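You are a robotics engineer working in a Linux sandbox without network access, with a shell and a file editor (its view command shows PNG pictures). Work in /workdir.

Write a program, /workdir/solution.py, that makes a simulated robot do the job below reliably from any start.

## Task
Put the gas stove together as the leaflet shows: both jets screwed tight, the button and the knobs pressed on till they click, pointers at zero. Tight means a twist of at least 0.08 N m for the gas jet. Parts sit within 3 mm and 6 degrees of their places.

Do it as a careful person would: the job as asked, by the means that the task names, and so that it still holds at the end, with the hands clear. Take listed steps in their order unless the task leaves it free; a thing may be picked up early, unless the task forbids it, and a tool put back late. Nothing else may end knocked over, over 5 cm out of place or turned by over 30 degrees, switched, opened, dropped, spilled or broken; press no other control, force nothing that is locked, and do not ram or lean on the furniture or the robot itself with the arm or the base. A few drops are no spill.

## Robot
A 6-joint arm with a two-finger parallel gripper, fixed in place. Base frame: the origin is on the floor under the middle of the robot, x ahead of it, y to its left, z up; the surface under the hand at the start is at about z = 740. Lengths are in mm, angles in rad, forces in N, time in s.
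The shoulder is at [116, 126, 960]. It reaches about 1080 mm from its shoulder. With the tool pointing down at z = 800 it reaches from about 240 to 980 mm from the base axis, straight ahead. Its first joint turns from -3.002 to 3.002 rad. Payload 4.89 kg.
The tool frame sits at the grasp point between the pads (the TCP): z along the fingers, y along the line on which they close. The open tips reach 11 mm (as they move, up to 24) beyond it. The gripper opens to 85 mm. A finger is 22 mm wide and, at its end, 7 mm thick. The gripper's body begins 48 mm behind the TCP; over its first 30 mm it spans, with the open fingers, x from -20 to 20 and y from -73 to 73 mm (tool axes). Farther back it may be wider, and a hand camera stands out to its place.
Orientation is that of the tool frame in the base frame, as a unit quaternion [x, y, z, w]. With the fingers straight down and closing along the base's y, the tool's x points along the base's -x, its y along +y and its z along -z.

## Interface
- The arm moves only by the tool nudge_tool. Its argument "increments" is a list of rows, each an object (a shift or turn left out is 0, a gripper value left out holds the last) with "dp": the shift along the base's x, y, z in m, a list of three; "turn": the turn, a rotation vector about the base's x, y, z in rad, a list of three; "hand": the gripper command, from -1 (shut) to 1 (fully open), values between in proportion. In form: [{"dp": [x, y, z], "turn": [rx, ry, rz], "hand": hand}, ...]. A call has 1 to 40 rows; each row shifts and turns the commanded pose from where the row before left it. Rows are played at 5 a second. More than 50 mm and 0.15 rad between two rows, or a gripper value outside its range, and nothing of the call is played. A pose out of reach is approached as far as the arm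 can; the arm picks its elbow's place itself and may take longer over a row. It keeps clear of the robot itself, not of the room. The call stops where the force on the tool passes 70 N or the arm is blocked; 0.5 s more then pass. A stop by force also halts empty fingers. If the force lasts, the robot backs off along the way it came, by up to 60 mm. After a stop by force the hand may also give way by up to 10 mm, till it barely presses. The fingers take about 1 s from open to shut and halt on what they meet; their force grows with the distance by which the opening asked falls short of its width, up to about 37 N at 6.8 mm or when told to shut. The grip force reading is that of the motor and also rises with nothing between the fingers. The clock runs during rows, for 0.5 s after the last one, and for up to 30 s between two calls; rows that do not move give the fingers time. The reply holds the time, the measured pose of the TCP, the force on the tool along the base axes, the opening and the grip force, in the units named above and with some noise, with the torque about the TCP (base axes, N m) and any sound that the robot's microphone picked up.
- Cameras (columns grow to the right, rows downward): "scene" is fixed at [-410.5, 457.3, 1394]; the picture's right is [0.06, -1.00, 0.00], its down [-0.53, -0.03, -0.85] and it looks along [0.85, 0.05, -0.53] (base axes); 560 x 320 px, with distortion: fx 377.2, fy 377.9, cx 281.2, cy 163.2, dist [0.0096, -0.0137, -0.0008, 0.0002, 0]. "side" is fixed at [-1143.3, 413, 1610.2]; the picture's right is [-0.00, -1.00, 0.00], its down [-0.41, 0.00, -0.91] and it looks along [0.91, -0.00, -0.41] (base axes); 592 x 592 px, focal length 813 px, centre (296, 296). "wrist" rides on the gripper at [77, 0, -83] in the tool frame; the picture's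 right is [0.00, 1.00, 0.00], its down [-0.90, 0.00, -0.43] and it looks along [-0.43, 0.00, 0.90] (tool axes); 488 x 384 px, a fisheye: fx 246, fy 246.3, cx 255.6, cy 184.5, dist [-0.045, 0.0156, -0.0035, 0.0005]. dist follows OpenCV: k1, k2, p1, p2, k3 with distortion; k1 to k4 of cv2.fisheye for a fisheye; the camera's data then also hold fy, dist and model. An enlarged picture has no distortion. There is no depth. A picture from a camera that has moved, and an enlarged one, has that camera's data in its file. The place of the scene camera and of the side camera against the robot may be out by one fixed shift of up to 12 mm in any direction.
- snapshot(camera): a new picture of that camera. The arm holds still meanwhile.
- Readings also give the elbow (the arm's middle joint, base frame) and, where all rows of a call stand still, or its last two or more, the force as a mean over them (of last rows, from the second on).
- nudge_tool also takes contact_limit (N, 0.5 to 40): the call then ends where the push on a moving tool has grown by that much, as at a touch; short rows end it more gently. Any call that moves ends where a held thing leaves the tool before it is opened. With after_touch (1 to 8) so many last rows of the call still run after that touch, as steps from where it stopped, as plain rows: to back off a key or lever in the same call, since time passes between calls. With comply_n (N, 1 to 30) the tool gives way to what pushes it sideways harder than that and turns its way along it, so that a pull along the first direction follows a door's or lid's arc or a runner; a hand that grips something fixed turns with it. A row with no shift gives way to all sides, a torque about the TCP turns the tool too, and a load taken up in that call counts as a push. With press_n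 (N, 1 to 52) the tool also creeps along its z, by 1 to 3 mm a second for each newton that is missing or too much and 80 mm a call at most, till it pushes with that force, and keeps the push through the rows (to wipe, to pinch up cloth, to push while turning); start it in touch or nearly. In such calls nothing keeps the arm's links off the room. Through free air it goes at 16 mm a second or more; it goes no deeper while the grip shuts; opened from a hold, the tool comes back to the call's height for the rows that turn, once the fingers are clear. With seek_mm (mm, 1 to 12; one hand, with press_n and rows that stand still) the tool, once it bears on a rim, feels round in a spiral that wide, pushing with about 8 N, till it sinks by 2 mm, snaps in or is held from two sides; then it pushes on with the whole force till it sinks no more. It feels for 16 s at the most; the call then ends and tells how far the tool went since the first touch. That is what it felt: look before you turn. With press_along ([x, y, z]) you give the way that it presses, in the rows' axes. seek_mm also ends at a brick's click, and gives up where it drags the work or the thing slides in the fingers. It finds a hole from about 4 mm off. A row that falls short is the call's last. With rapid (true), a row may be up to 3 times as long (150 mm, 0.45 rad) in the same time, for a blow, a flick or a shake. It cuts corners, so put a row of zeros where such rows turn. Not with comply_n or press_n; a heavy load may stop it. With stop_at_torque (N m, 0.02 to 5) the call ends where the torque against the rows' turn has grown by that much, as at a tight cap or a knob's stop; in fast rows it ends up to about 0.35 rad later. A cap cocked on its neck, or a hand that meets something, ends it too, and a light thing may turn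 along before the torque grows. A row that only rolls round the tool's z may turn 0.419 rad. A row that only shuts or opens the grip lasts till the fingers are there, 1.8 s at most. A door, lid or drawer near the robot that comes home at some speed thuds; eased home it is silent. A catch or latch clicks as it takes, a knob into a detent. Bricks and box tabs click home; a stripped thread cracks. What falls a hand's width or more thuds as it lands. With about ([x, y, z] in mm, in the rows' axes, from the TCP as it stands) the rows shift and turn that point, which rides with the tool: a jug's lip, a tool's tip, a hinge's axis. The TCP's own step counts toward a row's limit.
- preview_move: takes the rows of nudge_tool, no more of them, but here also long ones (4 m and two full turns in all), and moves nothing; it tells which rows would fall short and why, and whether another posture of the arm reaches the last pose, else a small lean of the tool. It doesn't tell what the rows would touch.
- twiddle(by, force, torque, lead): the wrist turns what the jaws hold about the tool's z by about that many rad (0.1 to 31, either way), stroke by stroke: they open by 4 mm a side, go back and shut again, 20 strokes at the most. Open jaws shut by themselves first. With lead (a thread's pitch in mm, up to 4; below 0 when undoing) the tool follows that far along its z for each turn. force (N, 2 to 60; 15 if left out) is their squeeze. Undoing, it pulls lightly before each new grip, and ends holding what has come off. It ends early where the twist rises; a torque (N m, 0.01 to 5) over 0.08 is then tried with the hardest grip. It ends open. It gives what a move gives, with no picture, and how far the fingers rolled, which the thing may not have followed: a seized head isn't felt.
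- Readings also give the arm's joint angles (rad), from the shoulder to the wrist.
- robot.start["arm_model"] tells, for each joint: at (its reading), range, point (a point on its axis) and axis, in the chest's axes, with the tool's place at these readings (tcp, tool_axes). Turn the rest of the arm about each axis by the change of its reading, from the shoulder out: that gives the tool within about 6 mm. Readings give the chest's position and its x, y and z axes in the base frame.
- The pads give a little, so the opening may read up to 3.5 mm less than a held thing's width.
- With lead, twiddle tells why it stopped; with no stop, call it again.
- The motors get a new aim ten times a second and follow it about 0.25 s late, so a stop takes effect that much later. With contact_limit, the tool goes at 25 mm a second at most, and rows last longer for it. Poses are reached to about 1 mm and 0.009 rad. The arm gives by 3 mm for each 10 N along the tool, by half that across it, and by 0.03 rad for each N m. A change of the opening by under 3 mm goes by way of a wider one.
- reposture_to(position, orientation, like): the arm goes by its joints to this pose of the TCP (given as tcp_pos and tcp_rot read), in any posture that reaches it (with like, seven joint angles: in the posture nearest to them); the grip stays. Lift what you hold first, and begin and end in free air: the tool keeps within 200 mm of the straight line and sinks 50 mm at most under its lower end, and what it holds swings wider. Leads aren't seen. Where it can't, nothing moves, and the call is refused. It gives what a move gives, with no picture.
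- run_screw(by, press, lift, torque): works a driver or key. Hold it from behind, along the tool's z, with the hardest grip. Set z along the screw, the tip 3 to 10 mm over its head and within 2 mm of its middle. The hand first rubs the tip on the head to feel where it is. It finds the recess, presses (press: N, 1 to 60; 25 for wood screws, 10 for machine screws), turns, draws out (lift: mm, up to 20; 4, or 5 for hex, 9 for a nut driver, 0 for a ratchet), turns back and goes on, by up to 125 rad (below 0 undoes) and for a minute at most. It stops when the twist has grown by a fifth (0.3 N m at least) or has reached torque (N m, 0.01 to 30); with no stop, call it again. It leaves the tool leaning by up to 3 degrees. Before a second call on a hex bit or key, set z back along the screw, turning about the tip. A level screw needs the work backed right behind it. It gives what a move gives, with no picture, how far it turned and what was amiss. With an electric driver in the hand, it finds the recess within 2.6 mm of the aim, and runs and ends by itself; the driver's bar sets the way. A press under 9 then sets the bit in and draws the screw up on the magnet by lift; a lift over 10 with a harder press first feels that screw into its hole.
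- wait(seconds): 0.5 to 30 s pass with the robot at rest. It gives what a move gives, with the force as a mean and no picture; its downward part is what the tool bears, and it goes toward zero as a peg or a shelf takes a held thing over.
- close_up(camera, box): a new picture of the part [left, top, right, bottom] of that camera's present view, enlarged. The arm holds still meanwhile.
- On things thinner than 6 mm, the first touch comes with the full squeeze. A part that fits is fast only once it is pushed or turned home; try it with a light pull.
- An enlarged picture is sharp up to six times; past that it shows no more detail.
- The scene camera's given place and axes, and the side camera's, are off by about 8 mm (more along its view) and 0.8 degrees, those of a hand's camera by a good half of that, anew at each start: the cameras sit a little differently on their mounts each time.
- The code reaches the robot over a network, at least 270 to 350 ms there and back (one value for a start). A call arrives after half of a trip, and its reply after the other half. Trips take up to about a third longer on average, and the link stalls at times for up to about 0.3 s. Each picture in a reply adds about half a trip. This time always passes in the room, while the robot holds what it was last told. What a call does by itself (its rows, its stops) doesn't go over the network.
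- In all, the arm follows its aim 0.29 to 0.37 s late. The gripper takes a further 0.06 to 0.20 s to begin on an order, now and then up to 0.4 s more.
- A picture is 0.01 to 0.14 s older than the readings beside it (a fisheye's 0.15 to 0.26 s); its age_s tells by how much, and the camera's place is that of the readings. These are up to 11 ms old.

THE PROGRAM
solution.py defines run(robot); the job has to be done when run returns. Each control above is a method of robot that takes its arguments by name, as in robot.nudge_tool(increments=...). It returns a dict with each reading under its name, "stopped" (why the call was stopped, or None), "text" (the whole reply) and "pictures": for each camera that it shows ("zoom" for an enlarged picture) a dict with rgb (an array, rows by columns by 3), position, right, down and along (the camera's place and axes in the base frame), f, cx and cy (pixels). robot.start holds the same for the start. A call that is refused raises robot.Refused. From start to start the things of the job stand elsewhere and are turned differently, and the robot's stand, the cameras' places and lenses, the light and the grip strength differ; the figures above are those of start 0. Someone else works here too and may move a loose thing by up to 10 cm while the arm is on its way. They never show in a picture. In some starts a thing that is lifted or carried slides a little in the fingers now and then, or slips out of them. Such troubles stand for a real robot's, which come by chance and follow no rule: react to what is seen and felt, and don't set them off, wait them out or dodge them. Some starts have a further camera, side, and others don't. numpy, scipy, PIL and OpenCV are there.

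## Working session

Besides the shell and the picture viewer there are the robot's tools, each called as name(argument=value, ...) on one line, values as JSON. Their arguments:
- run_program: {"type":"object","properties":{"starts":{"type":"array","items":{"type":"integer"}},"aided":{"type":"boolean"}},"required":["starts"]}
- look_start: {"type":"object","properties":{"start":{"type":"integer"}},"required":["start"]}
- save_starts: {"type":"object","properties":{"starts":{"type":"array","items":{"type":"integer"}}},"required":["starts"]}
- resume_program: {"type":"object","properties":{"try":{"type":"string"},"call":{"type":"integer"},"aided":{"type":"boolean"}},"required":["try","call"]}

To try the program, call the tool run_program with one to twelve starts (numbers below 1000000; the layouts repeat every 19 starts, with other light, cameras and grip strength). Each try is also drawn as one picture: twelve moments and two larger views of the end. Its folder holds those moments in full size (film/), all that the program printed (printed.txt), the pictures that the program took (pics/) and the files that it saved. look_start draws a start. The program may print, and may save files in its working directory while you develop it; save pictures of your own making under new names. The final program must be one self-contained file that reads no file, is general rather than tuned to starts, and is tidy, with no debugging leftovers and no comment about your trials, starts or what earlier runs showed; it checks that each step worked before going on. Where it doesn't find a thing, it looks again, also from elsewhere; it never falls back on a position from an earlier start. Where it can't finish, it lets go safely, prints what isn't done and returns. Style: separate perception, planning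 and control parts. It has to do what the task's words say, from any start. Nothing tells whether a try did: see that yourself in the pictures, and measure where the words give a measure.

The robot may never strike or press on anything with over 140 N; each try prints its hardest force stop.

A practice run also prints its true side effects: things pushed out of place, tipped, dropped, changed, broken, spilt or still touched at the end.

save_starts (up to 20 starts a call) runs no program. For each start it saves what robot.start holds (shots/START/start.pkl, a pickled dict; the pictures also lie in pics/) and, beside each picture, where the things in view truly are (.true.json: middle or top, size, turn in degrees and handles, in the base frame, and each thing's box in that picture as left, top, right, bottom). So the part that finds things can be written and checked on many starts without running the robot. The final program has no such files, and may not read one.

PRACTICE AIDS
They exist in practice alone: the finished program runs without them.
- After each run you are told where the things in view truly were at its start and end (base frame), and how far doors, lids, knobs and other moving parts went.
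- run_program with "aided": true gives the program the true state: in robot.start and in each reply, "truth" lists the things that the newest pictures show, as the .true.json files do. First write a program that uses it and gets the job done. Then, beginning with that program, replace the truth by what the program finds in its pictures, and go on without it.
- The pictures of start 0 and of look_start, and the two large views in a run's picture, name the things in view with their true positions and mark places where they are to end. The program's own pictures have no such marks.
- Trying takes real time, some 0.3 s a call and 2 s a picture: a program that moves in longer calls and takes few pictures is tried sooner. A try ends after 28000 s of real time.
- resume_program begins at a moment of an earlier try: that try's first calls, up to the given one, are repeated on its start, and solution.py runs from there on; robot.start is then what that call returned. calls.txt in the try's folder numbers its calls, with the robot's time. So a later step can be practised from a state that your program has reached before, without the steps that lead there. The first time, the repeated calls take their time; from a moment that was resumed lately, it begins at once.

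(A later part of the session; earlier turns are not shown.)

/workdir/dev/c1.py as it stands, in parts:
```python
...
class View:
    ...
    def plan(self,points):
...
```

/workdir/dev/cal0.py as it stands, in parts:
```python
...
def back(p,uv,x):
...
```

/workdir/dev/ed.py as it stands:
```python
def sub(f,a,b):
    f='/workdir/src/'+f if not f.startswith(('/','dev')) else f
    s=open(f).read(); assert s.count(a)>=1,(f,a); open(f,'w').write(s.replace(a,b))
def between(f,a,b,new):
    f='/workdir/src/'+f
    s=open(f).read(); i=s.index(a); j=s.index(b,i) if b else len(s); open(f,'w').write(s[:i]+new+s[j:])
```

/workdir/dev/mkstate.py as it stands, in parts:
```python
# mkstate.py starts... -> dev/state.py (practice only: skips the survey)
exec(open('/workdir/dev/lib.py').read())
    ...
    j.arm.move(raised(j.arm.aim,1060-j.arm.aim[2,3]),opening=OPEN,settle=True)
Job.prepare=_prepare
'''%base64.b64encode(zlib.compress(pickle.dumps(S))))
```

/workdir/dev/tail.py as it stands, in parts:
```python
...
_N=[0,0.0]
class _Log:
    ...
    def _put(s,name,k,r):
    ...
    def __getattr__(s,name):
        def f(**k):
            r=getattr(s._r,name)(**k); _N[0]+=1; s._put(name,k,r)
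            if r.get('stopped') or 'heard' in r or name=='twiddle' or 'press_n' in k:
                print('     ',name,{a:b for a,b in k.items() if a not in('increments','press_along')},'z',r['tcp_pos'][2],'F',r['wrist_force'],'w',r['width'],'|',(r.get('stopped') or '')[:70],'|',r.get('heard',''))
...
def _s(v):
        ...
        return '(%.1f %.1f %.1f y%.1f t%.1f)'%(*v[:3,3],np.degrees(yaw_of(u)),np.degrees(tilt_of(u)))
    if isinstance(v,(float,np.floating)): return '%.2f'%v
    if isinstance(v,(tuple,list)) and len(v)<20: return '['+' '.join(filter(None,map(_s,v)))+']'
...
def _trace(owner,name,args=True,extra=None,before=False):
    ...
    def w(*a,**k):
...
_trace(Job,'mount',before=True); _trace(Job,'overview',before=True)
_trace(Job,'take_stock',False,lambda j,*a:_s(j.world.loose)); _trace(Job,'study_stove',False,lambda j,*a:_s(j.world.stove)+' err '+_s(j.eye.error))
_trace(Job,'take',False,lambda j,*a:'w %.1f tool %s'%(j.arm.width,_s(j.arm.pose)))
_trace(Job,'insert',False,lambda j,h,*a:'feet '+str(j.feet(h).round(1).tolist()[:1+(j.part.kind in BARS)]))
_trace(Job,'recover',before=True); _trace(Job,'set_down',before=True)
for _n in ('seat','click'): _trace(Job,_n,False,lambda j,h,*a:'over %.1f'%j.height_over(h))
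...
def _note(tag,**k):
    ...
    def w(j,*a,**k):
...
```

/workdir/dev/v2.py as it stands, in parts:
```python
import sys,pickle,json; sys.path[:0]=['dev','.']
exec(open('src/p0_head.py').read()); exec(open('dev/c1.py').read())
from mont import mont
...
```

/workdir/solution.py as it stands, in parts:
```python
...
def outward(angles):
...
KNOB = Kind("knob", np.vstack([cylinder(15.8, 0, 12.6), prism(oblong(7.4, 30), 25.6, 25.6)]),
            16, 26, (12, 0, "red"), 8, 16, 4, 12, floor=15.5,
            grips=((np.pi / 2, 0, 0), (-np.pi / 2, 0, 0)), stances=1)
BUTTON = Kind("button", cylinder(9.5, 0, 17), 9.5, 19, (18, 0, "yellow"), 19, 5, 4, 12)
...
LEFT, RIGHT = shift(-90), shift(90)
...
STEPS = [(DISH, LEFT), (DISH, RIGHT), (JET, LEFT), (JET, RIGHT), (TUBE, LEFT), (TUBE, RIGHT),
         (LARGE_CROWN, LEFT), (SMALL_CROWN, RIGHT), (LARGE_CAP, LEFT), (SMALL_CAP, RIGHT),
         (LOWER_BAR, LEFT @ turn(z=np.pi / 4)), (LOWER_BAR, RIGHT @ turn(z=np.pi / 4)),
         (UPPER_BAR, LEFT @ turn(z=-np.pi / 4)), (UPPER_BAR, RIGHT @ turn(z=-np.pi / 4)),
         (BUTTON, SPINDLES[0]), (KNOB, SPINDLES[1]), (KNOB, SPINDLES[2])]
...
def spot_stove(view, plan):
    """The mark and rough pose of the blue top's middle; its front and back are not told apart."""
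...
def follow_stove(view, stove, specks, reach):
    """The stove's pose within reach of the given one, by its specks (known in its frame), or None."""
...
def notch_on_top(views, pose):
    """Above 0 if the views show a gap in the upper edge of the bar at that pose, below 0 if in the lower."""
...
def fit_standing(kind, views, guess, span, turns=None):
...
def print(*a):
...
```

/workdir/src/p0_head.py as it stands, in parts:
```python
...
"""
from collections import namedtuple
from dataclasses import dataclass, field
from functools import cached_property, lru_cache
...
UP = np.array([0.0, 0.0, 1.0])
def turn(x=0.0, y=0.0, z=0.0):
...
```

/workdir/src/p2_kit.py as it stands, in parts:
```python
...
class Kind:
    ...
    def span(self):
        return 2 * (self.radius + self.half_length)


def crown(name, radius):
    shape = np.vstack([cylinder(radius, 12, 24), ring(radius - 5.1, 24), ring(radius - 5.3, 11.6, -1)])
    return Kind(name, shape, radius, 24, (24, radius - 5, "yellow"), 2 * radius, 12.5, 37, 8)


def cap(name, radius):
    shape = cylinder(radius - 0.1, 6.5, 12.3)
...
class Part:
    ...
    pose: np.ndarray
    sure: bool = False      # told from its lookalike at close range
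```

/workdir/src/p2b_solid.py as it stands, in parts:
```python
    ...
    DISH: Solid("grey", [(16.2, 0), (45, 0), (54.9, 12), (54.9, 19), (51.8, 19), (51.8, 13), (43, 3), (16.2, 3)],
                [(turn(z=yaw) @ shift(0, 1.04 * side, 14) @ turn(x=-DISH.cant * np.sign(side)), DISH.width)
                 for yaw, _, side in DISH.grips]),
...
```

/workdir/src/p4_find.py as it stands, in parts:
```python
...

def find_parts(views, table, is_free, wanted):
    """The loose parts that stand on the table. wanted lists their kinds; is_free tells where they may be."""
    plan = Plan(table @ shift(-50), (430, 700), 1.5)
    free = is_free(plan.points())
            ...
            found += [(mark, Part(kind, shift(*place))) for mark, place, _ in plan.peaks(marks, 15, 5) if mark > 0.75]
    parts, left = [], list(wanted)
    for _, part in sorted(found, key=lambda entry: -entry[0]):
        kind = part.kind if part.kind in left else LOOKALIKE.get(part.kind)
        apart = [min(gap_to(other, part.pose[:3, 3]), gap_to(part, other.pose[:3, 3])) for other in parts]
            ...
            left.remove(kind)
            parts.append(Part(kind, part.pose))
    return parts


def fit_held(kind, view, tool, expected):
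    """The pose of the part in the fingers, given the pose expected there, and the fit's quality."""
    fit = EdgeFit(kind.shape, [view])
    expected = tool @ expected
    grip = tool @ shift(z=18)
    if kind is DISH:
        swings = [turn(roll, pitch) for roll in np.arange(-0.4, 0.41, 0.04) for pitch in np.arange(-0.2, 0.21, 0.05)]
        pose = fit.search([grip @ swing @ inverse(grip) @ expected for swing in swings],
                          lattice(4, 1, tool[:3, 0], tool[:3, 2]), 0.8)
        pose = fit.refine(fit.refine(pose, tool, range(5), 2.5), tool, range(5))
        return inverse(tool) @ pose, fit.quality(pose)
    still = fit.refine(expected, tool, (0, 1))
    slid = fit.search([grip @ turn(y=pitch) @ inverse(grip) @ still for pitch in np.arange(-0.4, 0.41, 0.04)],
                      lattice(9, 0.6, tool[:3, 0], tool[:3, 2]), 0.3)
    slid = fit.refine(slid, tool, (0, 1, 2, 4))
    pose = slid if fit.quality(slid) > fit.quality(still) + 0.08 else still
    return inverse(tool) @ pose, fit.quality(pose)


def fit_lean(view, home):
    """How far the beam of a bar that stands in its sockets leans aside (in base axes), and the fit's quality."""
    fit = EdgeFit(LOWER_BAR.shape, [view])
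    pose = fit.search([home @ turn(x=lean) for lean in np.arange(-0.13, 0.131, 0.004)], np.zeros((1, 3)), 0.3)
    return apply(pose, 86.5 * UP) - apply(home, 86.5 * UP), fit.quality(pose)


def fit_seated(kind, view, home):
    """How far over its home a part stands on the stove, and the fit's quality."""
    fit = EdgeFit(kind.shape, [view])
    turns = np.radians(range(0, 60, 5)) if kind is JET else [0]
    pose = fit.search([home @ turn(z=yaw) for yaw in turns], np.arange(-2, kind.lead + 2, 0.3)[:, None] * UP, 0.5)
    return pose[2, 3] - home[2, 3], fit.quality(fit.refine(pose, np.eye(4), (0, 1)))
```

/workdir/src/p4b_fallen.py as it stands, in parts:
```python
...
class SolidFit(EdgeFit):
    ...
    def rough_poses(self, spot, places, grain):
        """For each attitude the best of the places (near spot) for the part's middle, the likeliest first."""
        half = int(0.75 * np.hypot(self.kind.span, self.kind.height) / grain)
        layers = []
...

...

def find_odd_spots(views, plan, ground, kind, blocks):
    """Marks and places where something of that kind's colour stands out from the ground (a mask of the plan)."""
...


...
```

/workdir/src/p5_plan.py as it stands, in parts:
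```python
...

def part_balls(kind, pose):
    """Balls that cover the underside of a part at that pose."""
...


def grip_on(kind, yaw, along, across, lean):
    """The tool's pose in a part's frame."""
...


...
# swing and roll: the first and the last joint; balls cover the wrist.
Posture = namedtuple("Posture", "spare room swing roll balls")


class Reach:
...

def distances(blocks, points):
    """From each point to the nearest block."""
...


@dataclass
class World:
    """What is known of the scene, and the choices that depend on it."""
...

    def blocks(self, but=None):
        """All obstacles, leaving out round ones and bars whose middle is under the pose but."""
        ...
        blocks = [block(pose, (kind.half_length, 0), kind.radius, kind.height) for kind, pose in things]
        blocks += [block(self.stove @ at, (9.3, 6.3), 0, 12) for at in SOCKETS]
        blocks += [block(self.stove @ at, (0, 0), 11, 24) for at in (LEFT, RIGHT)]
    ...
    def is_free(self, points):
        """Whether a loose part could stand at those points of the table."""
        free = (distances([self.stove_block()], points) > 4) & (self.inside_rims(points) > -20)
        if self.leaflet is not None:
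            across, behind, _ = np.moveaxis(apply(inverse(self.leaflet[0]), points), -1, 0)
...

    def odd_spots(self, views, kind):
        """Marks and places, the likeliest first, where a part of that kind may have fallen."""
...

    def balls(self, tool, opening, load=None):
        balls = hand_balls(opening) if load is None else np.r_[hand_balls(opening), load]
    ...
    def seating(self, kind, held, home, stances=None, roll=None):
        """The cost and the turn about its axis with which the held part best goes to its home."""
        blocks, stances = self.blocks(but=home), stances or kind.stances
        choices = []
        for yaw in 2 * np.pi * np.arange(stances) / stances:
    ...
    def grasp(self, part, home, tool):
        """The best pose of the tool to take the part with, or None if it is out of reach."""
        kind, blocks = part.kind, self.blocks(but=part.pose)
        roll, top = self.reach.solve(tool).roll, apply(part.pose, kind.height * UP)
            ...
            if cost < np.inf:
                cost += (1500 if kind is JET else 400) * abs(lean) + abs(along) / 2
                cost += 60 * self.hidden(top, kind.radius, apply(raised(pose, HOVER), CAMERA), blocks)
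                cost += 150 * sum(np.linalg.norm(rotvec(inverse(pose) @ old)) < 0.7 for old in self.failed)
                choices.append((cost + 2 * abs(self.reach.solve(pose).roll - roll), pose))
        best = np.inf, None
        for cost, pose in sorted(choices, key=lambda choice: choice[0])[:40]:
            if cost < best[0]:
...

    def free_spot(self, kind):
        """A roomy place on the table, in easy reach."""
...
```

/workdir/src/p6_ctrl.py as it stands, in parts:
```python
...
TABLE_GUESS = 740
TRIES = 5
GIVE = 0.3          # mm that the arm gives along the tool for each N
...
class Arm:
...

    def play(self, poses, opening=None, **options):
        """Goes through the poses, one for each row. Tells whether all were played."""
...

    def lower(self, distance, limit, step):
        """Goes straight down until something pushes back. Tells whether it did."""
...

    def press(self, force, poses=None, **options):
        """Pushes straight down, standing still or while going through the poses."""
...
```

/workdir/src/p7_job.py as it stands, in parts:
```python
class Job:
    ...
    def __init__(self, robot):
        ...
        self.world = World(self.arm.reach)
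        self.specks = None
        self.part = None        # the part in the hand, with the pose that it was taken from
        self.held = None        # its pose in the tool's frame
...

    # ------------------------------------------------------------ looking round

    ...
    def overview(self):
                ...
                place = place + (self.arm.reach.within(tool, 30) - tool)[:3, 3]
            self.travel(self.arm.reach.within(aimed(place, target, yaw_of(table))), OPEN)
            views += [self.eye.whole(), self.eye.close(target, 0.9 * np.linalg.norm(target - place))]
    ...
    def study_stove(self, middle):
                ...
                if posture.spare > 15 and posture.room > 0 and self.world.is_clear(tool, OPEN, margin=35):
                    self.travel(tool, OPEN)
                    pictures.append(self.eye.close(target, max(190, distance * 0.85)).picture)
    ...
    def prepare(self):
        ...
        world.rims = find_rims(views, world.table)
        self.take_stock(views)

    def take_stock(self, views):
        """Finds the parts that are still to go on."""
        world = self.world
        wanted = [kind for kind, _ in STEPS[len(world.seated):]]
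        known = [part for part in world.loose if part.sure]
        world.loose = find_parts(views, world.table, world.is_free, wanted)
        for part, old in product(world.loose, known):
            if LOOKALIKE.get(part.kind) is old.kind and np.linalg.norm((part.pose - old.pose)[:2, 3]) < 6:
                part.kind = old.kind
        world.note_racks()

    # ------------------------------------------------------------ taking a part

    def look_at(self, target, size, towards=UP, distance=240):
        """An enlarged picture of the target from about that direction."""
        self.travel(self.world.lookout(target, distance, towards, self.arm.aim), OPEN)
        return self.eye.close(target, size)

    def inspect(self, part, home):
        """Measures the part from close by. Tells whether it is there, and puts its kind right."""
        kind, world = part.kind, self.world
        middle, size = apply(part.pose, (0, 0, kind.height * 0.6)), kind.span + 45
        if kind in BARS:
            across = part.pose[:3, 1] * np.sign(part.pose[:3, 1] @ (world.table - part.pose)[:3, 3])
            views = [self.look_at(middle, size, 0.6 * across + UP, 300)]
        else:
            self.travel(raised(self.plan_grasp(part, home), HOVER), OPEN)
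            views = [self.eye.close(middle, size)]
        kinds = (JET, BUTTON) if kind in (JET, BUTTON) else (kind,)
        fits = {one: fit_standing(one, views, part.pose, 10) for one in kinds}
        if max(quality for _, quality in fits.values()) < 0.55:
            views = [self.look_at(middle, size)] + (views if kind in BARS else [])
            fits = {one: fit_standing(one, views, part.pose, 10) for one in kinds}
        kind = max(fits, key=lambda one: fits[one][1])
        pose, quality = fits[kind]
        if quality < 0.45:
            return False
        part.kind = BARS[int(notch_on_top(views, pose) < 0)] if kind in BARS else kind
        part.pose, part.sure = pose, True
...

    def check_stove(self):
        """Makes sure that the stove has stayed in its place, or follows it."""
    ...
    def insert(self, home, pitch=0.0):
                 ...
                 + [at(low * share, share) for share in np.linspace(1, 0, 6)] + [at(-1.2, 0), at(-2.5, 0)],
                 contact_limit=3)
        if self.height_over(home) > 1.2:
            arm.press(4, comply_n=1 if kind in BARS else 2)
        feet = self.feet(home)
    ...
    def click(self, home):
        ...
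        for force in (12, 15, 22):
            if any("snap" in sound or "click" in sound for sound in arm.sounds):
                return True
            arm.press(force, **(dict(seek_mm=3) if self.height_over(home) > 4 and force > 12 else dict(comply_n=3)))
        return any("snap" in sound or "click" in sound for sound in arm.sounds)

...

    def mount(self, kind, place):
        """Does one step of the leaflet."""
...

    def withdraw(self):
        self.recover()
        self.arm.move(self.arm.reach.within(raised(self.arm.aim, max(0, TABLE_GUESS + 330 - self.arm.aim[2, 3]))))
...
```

```bash
cd /workdir; cat > /tmp/e.py <<'E'
exec(open('dev/ed.py').read())
# ---------------- kit
sub('p2_kit.py','''        return 2 * (self.radius + self.half_length)
''','''        return 2 * (self.radius + self.half_length)

    @property
    def size(self):
        return np.hypot(self.span, self.height)

    def middle(self, pose):
        return apply(pose, self.height / 2 * UP)
''')
sub('p2_kit.py','''    sure: bool = False      # told from its lookalike at close range
''','''    sure: bool = False      # told from its lookalike at close range
    stray: bool = False     # it may have fallen and lie anyhow

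    @property
    def middle(self):
        return self.kind.middle(self.pose)

    @property
    def upright(self):
        return tilt_of(self.pose) < 0.09
''')
sub('p2b_solid.py','shift(0, 1.04 * side, 14)','shift(0, 1.05 * side, 15)')

# ---------------- perception
sub('p4_find.py','''def find_parts(views, table, is_free, wanted):
    """The loose parts that stand on the table. wanted lists their kinds; is_free tells where they may be."""
''','''def find_parts(views, table, is_free, wanted, known):
    """The loose parts that stand on the table; those that were known and have not moved stay the same.

    wanted lists their kinds, and is_free tells where they may be.
    """
''')
between('p4_find.py','''    parts, left = [], list(wanted)
''','''        kind = part.kind if part.kind in left''','''    found += [(mark + 2, old) for (mark, part), old in product(found, known)
              if old.kind in (part.kind, LOOKALIKE.get(part.kind)) and np.linalg.norm(part.middle - old.middle) < 7]
    parts, left = [], list(wanted)
    for _, part in sorted(found, key=lambda entry: -entry[0]):
''')
sub('p4_find.py','parts.append(Part(kind, part.pose))','parts.append(part if kind is part.kind else Part(kind, part.pose))')
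between('p4_find.py','def fit_held(','def fit_lean(','''def fit_held(kind, view, tool, expected):
    """The pose of the part in the fingers, given the pose expected there, and the fit's quality."""
    by_leg = abs(expected[1, 0]) > 0.7 and kind in BARS
    if kind in BARS and not by_leg:
        return fit_held_beam(kind, view, tool, expected)
    fit = EdgeFit(SOLIDS[kind].shape if by_leg else kind.shape, [view])
    expected, grip = tool @ expected, tool @ shift(z=18)
    if kind is DISH or by_leg:
        rolls = np.arange(-0.1, 0.11, 0.02) if by_leg else np.arange(-0.4, 0.41, 0.04)
        swings = [turn(roll, pitch) for roll in rolls for pitch in np.arange(-0.2, 0.21, 0.025 if by_leg else 0.05)]
        pose = fit.search([grip @ swing @ inverse(grip) @ expected for swing in swings],
                          lattice(8 if by_leg else 4, 1, tool[:3, 0], tool[:3, 2]), 0.8)
        pose = fit.refine(fit.refine(pose, tool, range(5 + by_leg), 2.5), tool, range(5 + by_leg))
        return inverse(tool) @ pose, fit.quality(pose)
    still = fit.refine(expected, tool, (0, 1))
    slid = fit.search([grip @ turn(y=pitch) @ inverse(grip) @ still for pitch in np.arange(-0.4, 0.41, 0.04)],
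                      lattice(9, 0.6, tool[:3, 0], tool[:3, 2]), 0.3)
    slid = fit.refine(slid, tool, (0, 1, 2, 4))
    pose = slid if fit.quality(slid) > fit.quality(still) + 0.08 else still
    return inverse(tool) @ pose, fit.quality(pose)


def fit_held_beam(kind, view, tool, expected):
    """The same for a bar held by its beam. That shows edge-on, so only its two ends tell how it has slid."""
    shape, grip = SOLIDS[kind].shape, tool @ shift(z=18)
    sides, ends = EdgeFit(kind.shape, [view]), EdgeFit(shape[(abs(shape[:, 4]) > 0.9) & (abs(shape[:, 0]) > 70)], [view])
    aside = sides.refine(tool @ expected, tool, (1,))
    light = blur(np.log(view.rgb.max(-1) + 10), 0.8)

    def mark(slide):
        pose = grip @ slide @ inverse(grip) @ aside
        _, pixels, normals = ends.visible(pose, view)
        if len(pixels) == 0:
            return 0
        normals *= np.sign(((pixels - view.project(apply(pose, 87 * UP))) * normals).sum(1))[:, None]
        outer, *inner = sample(light, pixels + np.r_[1.5, -np.arange(1.5, 13)][:, None, None] * normals)
        step = np.minimum(outer - np.max(inner, 0), 0.6) + 0.3 * (outer - inner[0])
        return step.sum() - 4 * abs(slide[0, 2]) - 0.03 * abs(slide[2, 3])

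    slide = max((shift(z=down) @ turn(y=pitch) for down in np.arange(-1, 11, 0.5)
                 for pitch in np.arange(-0.16, 0.16, 0.004)), key=mark)
    return shift(z=18) @ slide @ shift(z=-18) @ expected, sides.quality(grip @ slide @ inverse(grip) @ aside)


''')
between('p4_find.py','def fit_seated(',None,'''def fit_seated(kind, views, home):
    """The pose of a part that stands in or over its home, and the fit's quality."""
    fit = EdgeFit(kind.shape, views)
    turns = np.radians(range(0, 60, 5)) if kind is JET else [0]
    pose = fit.search([home @ turn(z=yaw) for yaw in turns], np.arange(-2, kind.lead + 2, 0.3)[:, None] * UP, 0.5)
    pose = fit.refine(pose, np.eye(4), (0, 1) if len(views) == 1 else range(6), 2.5 if kind in BARS else 1.2)
    return pose, fit.quality(pose)
''')
sub('p4b_fallen.py','half = int(0.75 * np.hypot(self.kind.span, self.kind.height) / grain)','half = int(0.75 * self.kind.size / grain)')
between('p4b_fallen.py','def find_odd_spots(',None,'''def oddness(views, blocks, plan, kind):
    """How much each cell of the plan stands out from the ground in the colour of that kind."""
    total, weights = np.zeros((2, *plan.count[::-1]), np.float32)
    name = SOLIDS[kind].colour
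    for view in views:
        rgb, weight = plan.lay(view)
        usual = cv2.medianBlur(rgb.astype(np.uint8), 61).astype(np.float32)
        odd = ramp(abs(np.log((rgb + 8) / (usual + 8))).max(-1), 0.1, 0.4)
        match = colour(rgb, "grey") * (rgb[..., 2] < usual[..., 2]) if name == "dark" else colour(rgb, name)
        hide(weight, plan, view.place, blocks)
        total += weight * odd * match
        weights += weight
    return total / (weights + 0.05)


def find_odd_spots(now, before, plan, ground, kind):
    """Marks and places on the ground (a mask of the plan) where a part of that kind may newly lie.

    now and before each hold views and the blocks of what is known to stand in them.
    """
    odd = oddness(*now, plan, kind) - 0.8 * cv2.dilate(oddness(*before, plan, kind), np.ones((3, 3)))
    radius = np.linalg.norm(plan.offsets(kind.size), axis=-1) / (kind.size / 2)
    area = (24 if kind in BARS else 0.6 * kind.span) * kind.span / plan.step ** 2
    marks = correlate(np.maximum(odd, 0) * ground, np.clip(1.3 - radius ** 2, 0, 1) / area)
    return [(mark, place) for mark, place, _ in plan.peaks(marks, kind.span / 2 + 20, 4)]


def grain_of(kind):
    """The coarseness with which a part of that kind is searched for."""
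    return np.clip(kind.size / 28, 1, 5)


def fit_fallen(kind, views, places, guess, is_vacant):
    """The pose of a part that lies anyhow with its middle at one of the places, and the fit's quality.

    guess is a likely pose; is_vacant tells whether points are free of known things.
    """
    fit, grain = SolidFit(kind, views), grain_of(kind)
    poses = [fit.settle(pose, grain) for pose in [guess, *fit.rough_poses(places.mean(0), places, grain)[:20]]]
    poses = [pose for pose in poses if is_vacant(apply(pose, fit.core)).mean() > 0.3]
    if not poses:
        return guess, 0.0
    pose = max(poses, key=lambda pose: (fit.marks(pose) - 0.25).sum())
    if kind is TUBE and pose[2, 2] < 0:
        pose = pose @ shift(z=kind.height) @ DOWN
    return pose, fit.quality(pose)
''')

# ---------------- planning
between('p5_plan.py','def part_balls(','def grip_on(','''def finger_corners(width):
    """The corners of the fingertips, shut on that width and opened."""
    return np.array([(x, side * (width / 2 + out), tip_reach(width))
                     for x, side, out in product((-11, 11), (-1, 1), (0, 7 + SPARE))])


def part_balls(kind, pose):
    """Balls on the edges of a part at that pose."""
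    points = apply(pose, SOLIDS[kind].shape[::3 if kind in BARS else 8, :3])
    return np.c_[points, np.zeros(len(points))]


def fouls(kind, held, width):
    """Whether the hand would meet the part elsewhere than between its pads."""
    x, y, z = apply(held, SOLIDS[kind].shape[:, :3]).T
    at_fingers = (abs(x) < 12) & (abs(y) > width / 2 + 2) & (abs(y) < width / 2 + SPARE + 10) & (z < tip_reach(width))
    return (at_fingers | ((abs(x) < 25) & (abs(y) < 75) & (z < -40))).any()


def is_at(kind, pose, home):
    """Whether a part at that pose sits in its home."""
    miss = inverse(home) @ pose
    return np.linalg.norm(kind.middle(miss) - kind.height / 2 * UP) < 2.8 and tilt_of(miss) < 0.09


''')
sub('p5_plan.py','''def distances(blocks, points):''','''def part_blocks(part):
    if part.upright:
        return [block(part.pose, (part.kind.half_length, 0), part.kind.radius, part.kind.height)]
    return [block(shift(*ball[:3]), (0, 0), 4, 0) for ball in part_balls(part.kind, part.pose)]


def hollow_dish_blocks(pose):
    rim = [block(pose @ turn(z=np.pi * k / 8) @ shift(52.5), (2.5, 10), 0, DISH.height) for k in range(16)]
    return rim + [block(pose, (0, 0), DISH.radius, 3)]


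def distances(blocks, points):''')
sub('p5_plan.py','''Posture = namedtuple("Posture", "spare room swing roll balls")
''','''Posture = namedtuple("Posture", "spare room swing roll balls")
Grasp = namedtuple("Grasp", "tool width")
''')
between('p5_plan.py','    def blocks(self, but=None):','        blocks += [block(self.stove @ at, (9.3','''    def blocks(self, but=None, without=None):
        """All obstacles, leaving out those whose middle is under the pose but, and the part without."""
        blocks = [one for part in self.loose if part is not without for one in part_blocks(part)]
        for kind, place in self.seated:
            home = self.home(kind, place)
            blocks += hollow_dish_blocks(home) if kind is DISH else part_blocks(Part(kind, home))
''')
between('p5_plan.py','    def odd_spots(','    def balls(','''    def is_vacant(self, points):
        return distances(self.blocks(), points) > 0

    def cover(self, level, kind):
        """The obstacles over that level that hide a part of that kind, or might be taken for it."""
        return [one for one in self.blocks() if one[-1] > level[2, 3] + 1
                and not (SOLIDS[kind].colour == "dark" and any(one is rack for rack in self.racks))]

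    def odd_spots(self, views, kind, first, first_views):
        """Marks and places where a part of that kind may have fallen since the world first was seen."""
        table = Plan(self.table @ shift(-50, 0, 8), (430, 700), 2)
        stove = Plan(self.stove @ STOVE_MIDDLE @ shift(z=8), STOVE_HALF - 4, 2)
        return [spot for plan, level in ((table, self.table), (stove, self.stove))
                for spot in find_odd_spots((views, self.cover(level, kind)), (first_views, first.cover(level, kind)),
                                           plan, self.inside_rims(plan.points()) > 3, kind)]

    def resting_places(self, kind, spot, reach):
        """Places near the spot where the middle of a fallen part could lie."""
        grain = grain_of(kind)
        around = lattice(reach, grain, *np.eye(3)[:2])
        around = around[np.linalg.norm(around, axis=1) <= reach] + spot * [1, 1, 0]
        blocks = [one for one in self.blocks() if distances([one], np.r_[spot[:2], 0]) < reach + kind.size]
        levels = self.table[2, 3] + np.arange(3, STOVE_HEIGHT + 110, grain)
        places = np.vstack([around + level * UP for level in levels])
        gaps = distances(blocks, places)
        places = places[(gaps < kind.size / 2 + 2) & (gaps > (-30 if kind in BARS else 0))]
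        others = [*self.loose, *(Part(one, self.home(one, place)) for one, place in self.seated)]
        for other in others:
            if other.kind in BARS:
                places = places[np.linalg.norm(places - other.middle, axis=1) > 15]
        return places

''')
sub('p5_plan.py','''        blocks, stances = self.blocks(but=home), stances or kind.stances
''','''        from_above = tilt_of(inverse(held) @ DOWN) < 0.5
        blocks, stances = self.blocks(but=home if from_above else None), stances or kind.stances
''')
sub('p5_plan.py','''        """The best pose of the tool to take the part with, or None if it is out of reach."""
''','''        """The best grasp on a part that stands upright, or None if it is out of reach."""
''')
sub('p5_plan.py','''* abs(lean) + abs(along) / 2
''','''* abs(lean) + abs(along) / 2 + 25 * (along > 0)
''')
between('p5_plan.py','''        best = np.inf, None
        for cost, pose in sorted(choices, key=lambda choice: choice[0])[:40]:''','    def free_spot(','''        return cheapest([(cost, Grasp(pose, kind.width)) for cost, pose in choices],
                        lambda grasp: self.seating(kind, inverse(grasp.tool) @ part.pose, home)[0])

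    def rescue(self, part, home):
        """The best grasp on a fallen part: one that takes a bar to its home, or stands another part up."""
        kind, blocks = part.kind, self.blocks(without=part)
        offsets = np.array(list(product(np.arange(-9, 9.1, 1.5), [0], np.arange(1, 7))))
        bites = np.minimum(11 - abs(offsets[:, 0]), offsets[:, 2]) - 0.1 * abs(offsets[:, 0])
        choices = []
        for (frame, width), lean in product(SOLIDS[kind].holds, np.arange(-7, 8) * 0.15):
            hold = part.pose @ frame
            if abs(hold[2, 1]) > 0.7:
                continue
            hold[:3, 0] = unit(np.cross(UP, hold[:3, 1]))
            hold[:3, 2] = np.cross(hold[:3, 0], hold[:3, 1])
            pose = hold @ turn(y=lean) @ shift(z=-tip_reach(width))
            gaps = distances(blocks, apply(pose, finger_corners(width) + offsets[:, None])).min(1)
            worth = bites - 3 * np.maximum(0, 1 - gaps)
            pose = pose @ shift(*offsets[worth.argmax()])
            held = inverse(pose) @ part.pose
            if not fouls(kind, held, width):
                last_lean = tilt_of(inverse(held) @ DOWN)
                cost = self.cost(pose, width + 2 * SPARE, blocks, 60) + 12 * (6 - worth.max()) ** 2
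                cost += 80 * (tilt_of(pose @ DOWN) + last_lean) + 300 * max(0, last_lean - 0.8)
                choices.append((cost + self.dislike(pose), Grasp(pose, width)))

        def afterwards(grasp):
            held = inverse(grasp.tool) @ part.pose
            return (self.seating(kind, held, home) if kind in BARS else self.standing(kind, held, grasp.width))[0]
        return cheapest(choices, afterwards)

    def dislike(self, tool):
        return 150 * sum(np.linalg.norm(rotvec(inverse(tool) @ old)) < 0.7 for old in self.failed)

    def standing(self, kind, held, width):
        """The cost and the tool's pose with which the held part is set on the table as upright as can be."""
        spot, blocks, grip = self.free_spot(kind), self.blocks(), inverse(held)
        lean, axis = tilt_of(grip @ DOWN), unit(np.cross(grip[:3, 2], -UP))
        choices = []
        for limit in {min(lean, limit) for limit in (0.6, 0.75, 0.9, 1.05)}:
            attitude = turn(*(lean - limit) * axis)
            part_low = apply(attitude, SOLIDS[kind].shape[:, :3])[:, 2].min()
            fall = max(0, part_low - apply(attitude @ grip, finger_corners(width))[:, 2].min())
            for yaw in np.arange(12) * np.pi / 6:
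                tool = spot @ turn(z=yaw) @ shift(z=fall - part_low) @ attitude @ grip
                choices.append((self.cost(tool, width + 2 * SPARE, blocks, 50) + 500 * (lean - limit) + 10 * fall, tool))
        return min(choices, key=lambda choice: choice[0])

''')
sub('p5_plan.py','''                cost += 150 * sum(np.linalg.norm(rotvec(inverse(pose) @ old)) < 0.7 for old in self.failed)
''','''                cost += self.dislike(pose)
''')
sub('p5_plan.py','''@dataclass
class World:''','''def cheapest(choices, further_cost):
    """Of costs and choices, the choice that is cheapest with its further cost; None if there is none."""
    least, best = np.inf, None
    for cost, choice in sorted(choices, key=lambda entry: entry[0])[:40]:
        if cost < least:
            cost += further_cost(choice)
            least, best = (cost, choice) if cost < least else (least, best)
    return best


@dataclass
class World:''')

# ---------------- control
between('p6_ctrl.py','    def lower(self','    def press(self','''    def feel(self, goal, limit, step):
        """Goes straight to the goal, or until something pushes back. Tells how much of the way is left."""
        pose, length, _ = self.reach.between(self.aim, goal)
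        self.play([pose(share) for share in np.linspace(0, 1, 1 + int(np.ceil(length / step)))[1:]], contact_limit=limit)
        return np.linalg.norm((goal - self.aim)[:3, 3])

''')
sub('p6_ctrl.py','TRIES = 5','TRIES = 8')
sub('p0_head.py','from dataclasses import dataclass, field','from dataclasses import dataclass, field, replace')
E
python3 /tmp/e.py
```

```text
(no output)
```

```bash
cd /workdir; cat > /tmp/e.py <<'E'
exec(open('dev/ed.py').read())
f='p7_job.py'
between(f,'        self.specks = None\n','    # ------------------------------------------------------------ looking round','''        self.specks = None      # of the enamel, in the stove's frame
        self.first = None       # the world as it was first seen, and the views of it
        self.stale = False      # the stove seems to have moved
        self.fallen = False     # some part has fallen
        self.part = None        # the part in the hand, with the pose that it was taken from
        self.held = None        # its pose in the tool's frame
        self.width = None       # its width between the pads

    def travel(self, goal):
        """Goes over all obstacles to the goal, with the part or else with open fingers."""
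        if self.part is None:
            way, opening = self.world.route(self.arm.aim, goal, OPEN), OPEN
        else:
            way, opening = self.world.route(self.arm.aim, goal, self.width, part_balls(self.part.kind, self.held)), None
        self.arm.move(*way, opening=opening, settle=True)

''')
sub(f,"yaw_of(table))), OPEN)","yaw_of(table))))")
sub(f,"self.travel(tool, OPEN)","self.travel(tool)")
between(f,'''        self.take_stock(views)

    def take_stock''','    def check_stove(self)','''        self.take_stock(views)
        self.first = replace(world, loose=[replace(part) for part in world.loose], seated=[]), views

    def take_stock(self, views, lost=None):
        """Finds the parts that are still to go on, but for one of the kind lost."""
        world = self.world
        known, strays = world.loose, [part for part in world.loose if part.stray]
        wanted = Counter(kind for kind, _ in STEPS[len(world.seated):]) - Counter([lost, *(part.kind for part in strays)])
        world.loose = strays + find_parts(views, world.table, world.is_free, list(wanted.elements()), known)
        for part in world.loose:
            part.stray |= self.fallen and part not in known
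        world.note_racks()

    def look_at(self, target, size, towards=UP, distance=240):
        """An enlarged picture of the target from about that direction."""
        self.travel(self.world.lookout(target, distance, towards, self.arm.aim))
        return self.eye.close(target, size)

    def look_round(self, target, size):
        """Enlarged pictures of the target from three sides."""
        sides = outward(yaw_of(self.world.table) + np.pi + 2.1 * np.arange(3))
        return [self.look_at(target, size, UP + 0.7 * side, np.clip(1.4 * size, 220, 330)) for side in sides]

    def find_stove_again(self):
        middle = self.world.stove @ STOVE_MIDDLE
        for _ in range(3):
            view = self.look_at(middle[:3, 3], 300, distance=300)
            for half in (0, np.pi):
                stove = follow_stove(view, middle @ turn(z=half) @ inverse(STOVE_MIDDLE), self.specks, 24)
                if stove is not None:
                    self.stale = False
                    return self.set_stove(stove)
            middle = spot_stove(self.eye.whole(), Plan(middle, (320, 320), 4))[1]
        raise Setback("the stove cannot be made out")

    # ------------------------------------------------------------ finding a part

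    def measure(self, part, home):
        """Measures a standing part from close by. Tells whether it is there, and puts its kind right."""
        kind, world = part.kind, self.world
        middle, size = apply(part.pose, (0, 0, kind.height * 0.6)), kind.span + 45
        if kind in BARS:
            across = part.pose[:3, 1] * np.sign(part.pose[:3, 1] @ (world.table - part.pose)[:3, 3])
            views = [self.look_at(middle, size, 0.6 * across + UP, 300)]
        else:
            self.travel(raised(self.plan_grasp(part, home).tool, HOVER))
            views = [self.eye.close(middle, size)]
        kinds = (JET, BUTTON) if kind in (JET, BUTTON) else (kind,)
        fits = {one: fit_standing(one, views, part.pose, 10) for one in kinds}
        if max(quality for _, quality in fits.values()) < 0.62:
            views = [self.look_at(middle, size)] + (views if kind in BARS else [])
            fits = {one: fit_standing(one, views, part.pose, 10) for one in kinds}
        kind = max(fits, key=lambda one: fits[one][1])
        pose, quality = fits[kind]
        if quality < 0.55:
            return False
        part.kind = BARS[int(notch_on_top(views, pose) < 0)] if kind in BARS else kind
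        part.pose, part.sure = pose, True
        return True

    def examine(self, part, reach=0):
        """Measures a part that may lie anyhow near its pose. Tells whether it is there."""
        kind, world = part.kind, self.world
        reach = max(reach, 15 + kind.size / 4)
        places = world.resting_places(kind, part.middle, reach)
        views = self.look_round(places.mean(0), kind.size + 2 * reach)
        part.pose, quality = fit_fallen(kind, views, places, part.pose, world.is_vacant)
        return quality > 0.5

    def inspect(self, part, home):
        """Measures a loose part afresh, and forgets it if it is not there. Tells whether it is."""
        world = self.world
        if part.stray:
            world.loose.remove(part)
            if not self.examine(part):
                return False
            world.loose.append(part)
            if part.upright and part.kind not in BARS:
                part.pose = world.levelled(part)
                self.measure(part, home)
        elif not self.measure(part, home):
            world.loose.remove(part)
            return False
        return True

    def search(self, kind, hints):
        """Looks all over the table for a part that has got away; hints are poses that it may be near."""
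        world, views = self.world, self.overview()
        self.take_stock(views, lost=kind)
        leads = [(mark, shift(*place), 0) for mark, place in world.odd_spots(views, kind, *self.first) if mark > 0.25]
        leads += [(0.5, hint, 55) for hint in hints]
        tried = []
        for _, pose, reach in sorted(leads, key=lambda lead: -lead[0])[:8]:
            part = Part(kind, pose, sure=True, stray=True)
            if all(np.linalg.norm((pose - other)[:2, 3]) > 15 for other in tried):
                tried.append(pose)
                if self.examine(part, reach):
                    return world.loose.append(part)

    def find(self, kind, home):
        """A loose part of that kind, freshly measured."""
        world, doubts = self.world, []
        for look_again in (None, lambda: self.take_stock(self.overview()), lambda: self.search(kind, doubts)):
            if look_again:
                look_again()
            while choices := [part for part in world.loose if part.kind is kind] or \\
                    [part for part in world.loose if part.kind is LOOKALIKE.get(kind) and not part.sure]:
                part = min(choices, key=lambda part: (not part.stray, np.linalg.norm((part.pose - home)[:2, 3])))
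                doubts.append(part.pose)
                if not self.inspect(part, home):
                    print(f"the {kind.name} is not where it was seen")
                    break
                if part.kind is kind:
                    return part
        raise Setback(f"no {kind.name} is to be seen")

    # ------------------------------------------------------------ taking it

    def plan_grasp(self, part, home):
        grasp = self.world.grasp(part, home, self.arm.aim) if part.upright else self.world.rescue(part, home)
        if grasp is None:
            raise Setback(f"the {part.kind.name} is out of reach")
        return grasp

    def take(self, part, home):
        arm, world, kind = self.arm, self.world, part.kind
        tool, self.width = self.plan_grasp(part, home)
        world.failed.append(tool)
        opening, above = self.width + 2 * SPARE, kind.height - kind.tips + 8
        before, hover = raised(tool, above), raised(tool, HOVER)
        if not part.upright:
            before = tool @ shift(z=-28)
            hover = raised(before, 45)
        arm.move(*world.route(arm.aim, hover, OPEN), before, opening=opening, settle=True)
        arm.align()
        if arm.feel(tool, 5, 4) > (3.5 if part.stray else 0.5):
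            raise Setback(f"the fingers met something on their way to the {kind.name}")
        arm.ease()
        arm.grip(0)
        if not self.grips():
            arm.grip(opening)
            raise Setback(f"the fingers did not shut on the {kind.name}")
        miss = inverse(arm.pose) @ tool
        held = shift(miss[0, 3], 0, miss[2, 3]) @ turn(y=rotvec(miss)[1]) @ inverse(tool) @ part.pose
        out = part.pose[:3, 2] if tilt_of(part.pose) < 0.5 else UP
        if part.stray and arm.feel(shift(*10 * out) @ arm.aim, 14, 3) > 0.5:
            arm.move(tool)
            arm.grip(opening)
            raise Setback(f"the {kind.name} is stuck")
        world.loose.remove(part)
        self.part, self.held = part, held
        arm.move(shift(*30 * out) @ arm.aim, step=12)

    def grips(self):
        return self.width - 4 < self.arm.width < self.width + 2.5

    def check_grip(self):
        if not self.grips():
            raise Setback(f"the {self.part.kind.name} has slipped in the fingers")

    def view_of_held(self):
        kind = self.part.kind
        return self.eye.close(kind.middle(self.arm.pose @ self.held), kind.span + 25)

    def check_hold(self):
        """Measures how the part lies in the fingers."""
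        kind = self.part.kind
        self.check_grip()
        self.held, quality = fit_held(kind, self.view_of_held(), self.arm.pose, self.held)
        if quality < 0.4 and kind not in BARS:
            raise Setback(f"the {kind.name} lies askew in the fingers")

    def let_go(self):
        """Opens the fingers without a push on the part, and draws them back."""
        arm = self.arm
        arm.ease()
        arm.grip(self.width + 2 * SPARE)
        self.part = None
        arm.move(arm.aim @ shift(z=-35), step=10)

    def set_down(self):
        """Stands the held part on the table, or puts a bar back where it was."""
        arm, part = self.arm, self.part
        if part.kind in BARS:
            tool = part.pose @ inverse(self.held)
        else:
            tool = self.world.standing(part.kind, self.held, self.width)[1]
        self.travel(raised(tool, 30))
        if part.kind in BARS and part.upright:
            self.insert(part.pose)
        else:
            arm.feel(raised(tool, -8), 3, 2.5)
        self.world.loose.append(Part(part.kind, arm.pose @ self.held, sure=True, stray=True))
        self.let_go()

    def fetch(self, kind, home):
        """Takes a part of that kind so that it can go home, first standing it up if it has fallen."""
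        for _ in range(5):
            part = self.find(kind, home)
            self.take(part, home)
            if part.upright or kind in BARS:
                return
            self.set_down()
        raise Setback(f"the {kind.name} does not stand up")

    # ------------------------------------------------------------ putting it on

''')
sub(f,'''                 contact_limit=3)
''','''                 contact_limit=3)
        self.check_grip()
''')
sub(f,'''            if any("snap" in sound or "click" in sound for sound in arm.sounds):
                return True
''','''            if arm.has_heard_click() or self.height_over(home) < -3:
                break
''')
sub(f,'''        return any("snap" in sound or "click" in sound for sound in arm.sounds)''','''        return arm.has_heard_click()''')
sub('p6_ctrl.py','''    def play(self''','''    def has_heard_click(self):
        return any("snap" in sound or "click" in sound for sound in self.sounds)

    def play(self''')
between(f,'    def mount(self','    def withdraw(self)','''    def is_home(self, kind, home):
        """Looks whether the part sits in its home: from where the hand is, and in doubt from all round."""
        def shows(views, least):
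            pose, quality = fit_seated(kind, views, home)
            return quality > least and is_at(kind, pose, home)

        middle = kind.middle(home)
        return (kind not in BARS and shows([self.eye.close(middle, kind.span + 40)], 0.65)) \\
            or shows(self.look_round(middle, kind.size + 30), 0.5)

    def mount(self, kind, place):
        """Does one step of the leaflet."""
        arm, world = self.arm, self.world
        self.fetch(kind, world.home(kind, place))
        fasten = {JET: self.screw, KNOB: self.click, BUTTON: self.click}.get(kind, self.seat)
        for _ in range(2):
            yaw = world.seating(kind, self.held, world.home(kind, place), roll=-2.6 if kind is JET else None)[1]
            stance = place @ turn(z=yaw)
            self.travel(world.over(kind, world.home(kind, stance), self.held))
            self.check_stove()
            self.check_hold()
            if fasten(world.home(kind, stance)):
                break
        else:
            raise Setback(f"the {kind.name} does not go home")
        self.let_go()
        home = world.home(kind, place)
        arm.move(arm.reach.within(raised(arm.aim, 45), 8), opening=OPEN, settle=True)
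        world.seated.append((kind, place))
        if not self.is_home(kind, home):
            world.seated.pop()
            world.loose.append(Part(kind, home, sure=True, stray=True))
            raise Setback(f"the {kind.name} does not sit in its place")
        world.failed.clear()

    # ------------------------------------------------------------ the whole job

    def get_clear(self):
        """Rises after a setback, sets down what is still held, and gives the part that has fallen, if any."""
        arm = self.arm
        last = arm.pose
        arm.move(arm.reach.within(raised(arm.aim @ shift(z=-20), 35), 8), step=15)
        if self.part is not None and arm.opening == 0 and arm.width > 2.5:
            self.set_down()
        part, self.part = self.part, None
        return part, last

    def recover(self):
        part, last = self.get_clear()
        if self.stale:
            self.find_stove_again()
        if part is not None:
            self.fallen = True
            self.search(part.kind, self.world.landings(part, last @ self.held))

    def persist(self, step, *arguments):
        """Tries a step until it works or keeps failing in the same way. Tells whether it worked."""
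        setbacks = Counter()
        while max(setbacks.values(), default=0) < TRIES:
            try:
                if setbacks:
                    self.recover()
                step(*arguments)
                return True
            except (Setback, self.robot.Refused) as setback:
                print(setback)
                setbacks[str(setback)[:30]] += 1
        return False

''')
sub(f,'''    def withdraw(self):
        self.recover()''','''    def withdraw(self):
        self.get_clear()''')
sub('p6_ctrl.py','TRIES = 8','TRIES = 5')
sub('p0_head.py','from collections import namedtuple','from collections import Counter, namedtuple')
sub('p5_plan.py','''    def balls(self, tool''','''    def landings(self, part, last):
        """Poses near which a part may have come down that was last held at that pose."""
        homes = [self.home(part.kind, place) for place in (LEFT, RIGHT)]
        near = [pose for pose in (part.pose, *homes) if np.linalg.norm((pose - last)[:2, 3]) < 150]
        return [last, *sorted(near, key=lambda pose: np.linalg.norm((pose - last)[:2, 3]))]

    def levelled(self, part):
        """The pose of a part that seems to stand upright, without its small errors."""
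        x, y, z = part.middle - part.kind.height / 2 * UP
        z = next((level[2, 3] for level in (self.table, self.stove) if abs(level[2, 3] - z) < 2.5), z)
        return shift(x, y, z) @ turn(z=yaw_of(part.pose))

    def over(self, kind, home, held):
        """The tool's pose that holds a part over its home; a bar to one side, so that its foot shows clearly."""
        aside = 16 * np.sign(home[:3, 1] @ (self.table - home)[:3, 3] - 1e-3) if kind in BARS else 0
        return self.reach.within(home @ shift(0, aside, kind.lead + 30) @ inverse(held), 0)

    def balls(self, tool''')
sub('p5_plan.py','''        free = (distances([self.stove_block()], points) > 4) & (self.inside_rims(points) > -20)
''','''        strays = [block(shift(*part.middle), (0, 0), part.kind.size / 3, 0) for part in self.loose if part.stray]
        free = (distances([self.stove_block(), *strays], points) > 4) & (self.inside_rims(points) > -20)
''')
E
python3 /tmp/e.py; dev/build.sh; python3 -m pyflakes solution.py 2>&1 | head; cat dev/ev.py dev/sh.sh
```

```text
2073 solution.py
python3.13: No module named pyflakes
# ev.py RUN...: the unusual events of runs, each with the step that it belongs to
import sys,re
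skip=re.compile(r"fit_|take ->|insert ->|take_stock|study_stove ->|== (recover|overview|mount|set_down)|\{'(contact_limit|press_n)|torque asked|-> True|has slipped out|ended early|does not go home")
for r in sys.argv[1:]:
    out=[]; m=''; last=None
    for l in open(f'/workdir/runs/{r}/out.txt'):
        l=re.sub(' +',' ',l.strip()); g=re.search(r'== mount ([a-z ]+) ',l)
        if g: m=g.group(1)
        if skip.search(l) and not re.search('thud|left the tool|blocked|limit at',l.replace('ended early: stopped','')[:200]) or 'ended early' in l: continue
        l=re.sub(r'nudge_tool.*stopped in row \d+: ','',l); l=re.sub(r'; the commanded[^|]*','',l); l=re.sub(r' \d+s\]',']',l)
        l=l.replace('the ','').replace(m,'~') if m else l
        out.append((f'<{m}> ' if m!=last else '')+l[:90]); last=m
    print('##',r,' '.join(out)[:900])
#!/bin/sh
# sh.sh RUN from-pattern to-pattern
sed -e 's/stopped in row \([0-9]*\): the force on the tool.* |/T\1/' -e 's/stopped in row \([0-9]*\): it sank and bears.* |/SANK/' -e 's/nudge_tool//' -e 's/  */ /g' /workdir/runs/$1/out.txt | grep -v -e "\[\] (.*) 12 ->" -e take_stock | awk -v a="$2" -v b="$3" '$0~a{p=1} b!="" && $0~b{p=0} p' | cut -c1-${4:-150}
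```

```bash
cd /workdir; cat > /tmp/e.py <<'E'
exec(open('dev/ed.py').read())
sub('p5_plan.py','''        strays = [block(shift(*part.middle), (0, 0), part.kind.size / 3, 0) for part in self.loose if part.stray]
        free = (distances([self.stove_block(), *strays], points) > 4) & (self.inside_rims(points) > -20)
''','''        free = (distances([self.stove_block()], points) > 4) & (self.inside_rims(points) > -20)
''')
sub('p5_plan.py',"[:3, 3] - 1e-3) if","[:3, 3]) if")
between('p7_job.py','        world.loose = strays + find_parts','        world.note_racks()','''        world.loose = list(strays)
        for part in find_parts(views, world.table, world.is_free, list(wanted.elements()), known):
            part.stray = self.fallen and part not in known
            if part in known or all(np.linalg.norm((part.middle - stray.middle)[:2]) > 20 for stray in strays):
                world.loose.append(part)
''')
sub('p7_job.py',"list(wanted.elements()), known):","list(wanted.elements()), known):")
sub('p7_job.py','''        known, strays = world.loose, [part for part in world.loose if part.stray]
''','''        known, strays = ([part for part in world.loose if part.stray == stray] for stray in (False, True))
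''')
sub('dev/tail.py',"_trace(Job,'recover',before=True); _trace(Job,'set_down',before=True)","""_trace(Job,'set_down',before=True); _trace(Job,'is_home',False)
_trace(World,'odd_spots',False)
_truth=[None]
def _tr(kind,at):
    ts=[t for t in _truth[0] or [] if kind.name in t['name']]
    if not ts: return 'no truth'
    t=min(ts,key=lambda t:np.linalg.norm(np.array(t['centre'])-at)); return 'TRUE d%s t%s'%((at-t['centre']).round().astype(int).tolist(),t.get('tilt'))
_ff=fit_fallen
def fit_fallen(kind,views,places,guess,vac):
    t=_tm.process_time(); p,q=_ff(kind,views,places,guess,vac); m=kind.middle(p)
    print('  fallen',kind.name,'near',places.mean(0).round().astype(int).tolist(),'->',m.round().astype(int).tolist(),'t%.0f q%.2f'%(np.degrees(tilt_of(p)),q),_tr(kind,m),'%.0fs'%(_tm.process_time()-t))
    _note('fallen',kind=kind.name,spot=places.mean(0),guess=guess,pose=p,q=q,truth=_truth[0],calls=_P[-3:],world=_pw[0]()); return p,q
_pw=[None]; _P=[]
_ji=Job.__init__
def _init(j,r):
    _ji(j,r); w=j.world
    _pw[0]=lambda:dict(table=w.table,stove=w.stove,leaflet=w.leaflet,rims=w.rims,racks=w.racks,seated=[(k.name,p) for k,p in w.seated],loose=[(p.kind.name,p.pose,p.stray) for p in w.loose],eye=(j.eye.mount,j.eye.bias,j.eye.error))
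Job.__init__=_init""")
sub('dev/tail.py',"_N[0]+=1; s._put(name,k,r)","_N[0]+=1; s._put(name,k,r)\n            if r.get('pictures'): _P.append(_N[0]); _truth[0]=r.get('truth')")
sub('dev/tail.py',"    if isinstance(v,(float,np.floating))","    if isinstance(v,np.ndarray) and v.shape==(3,): return '%.0f,%.0f'%tuple(v[:2])\n    if isinstance(v,(float,np.floating))")
sub('dev/tail.py',"lambda j,*a:_s(j.world.loose))","lambda j,*a:'%d parts, strays %s'%(len(j.world.loose),_s([p for p in j.world.loose if p.stray])))")
sub('dev/state.py',"Job.prepare=_prepare","    if _OVERVIEW: j.first=replace(w,loose=[replace(p) for p in w.loose],seated=[]),j.overview()\n_OVERVIEW=True\nJob.prepare=_prepare")
E
python3 /tmp/e.py; grep -n "_prepare\b" dev/mkstate.py | head -3
cat > dev/x_chaos.py <<'E'

# ---- practice only: lets parts fall on purpose
_C=dict(step=None,done=set())
_travel=Job.travel; _mount=Job.mount
def _cm(j,kind,place):
    _C['step']=len(j.world.seated)
    if _C['step']>=_LAST: raise KeyboardInterrupt
    _mount(j,kind,place)
def _ct(j,goal):
    a=j.arm; n=_C['step']
    if j.part is None or n in _C['done'] or not _DROP(n,j.part.kind): return _travel(j,goal)
    _C['done'].add(n); rng=np.random.default_rng([_SEED,n,int(abs(j.robot.start['tcp_pos'][0]*10))])
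    way=j.world.route(a.aim,goal,j.width,part_balls(j.part.kind,j.held))
    poses=[p for x,y in zip([a.aim,*way],way) for p in a.stretch(x,y,47)]+[way[-1]]*3
    k=int(rng.uniform()*(len(poses)-1)); seq=poses[:k+2]; print('DROP row',k,'of',len(poses))
    if k>30: a.play(seq[:k-30]); seq=seq[k-30:]; k=30
    rows=[dict(dp=list((y-x)[:3,3]/1000),turn=list(rotvec(y@inverse(x)))) for x,y in zip([a.aim,*seq],seq)]
    rows[k]['hand']=min(1,(j.width+14)/42.5-1)
    a.read(j.robot.nudge_tool(increments=rows+[{}]*2)); a.aim=a.pose; a.opening=j.width+14
    raise Setback('the part has been dropped %d'%n)
Job.travel=_ct; Job.mount=_cm
_jr=Job.run
def _cr(j):
    try: _jr(j)
    except KeyboardInterrupt: j.withdraw()
Job.run=_cr
E
cat > dev/c1.py <<'E'
STEPS[:]=[STEPS[k] for k in (0,2,4,6,8,10,12,14,15,1,3,5,7,9,11,13,16)]
_LAST=9; _SEED=1
_DROP=lambda n,kind: True
E
dev/build.sh dev/state.py dev/x_chaos.py dev/c1.py dev/tail.py
```

```text
15:def _prepare(j):
23:Job.prepare=_prepare
2208 solution.py
```

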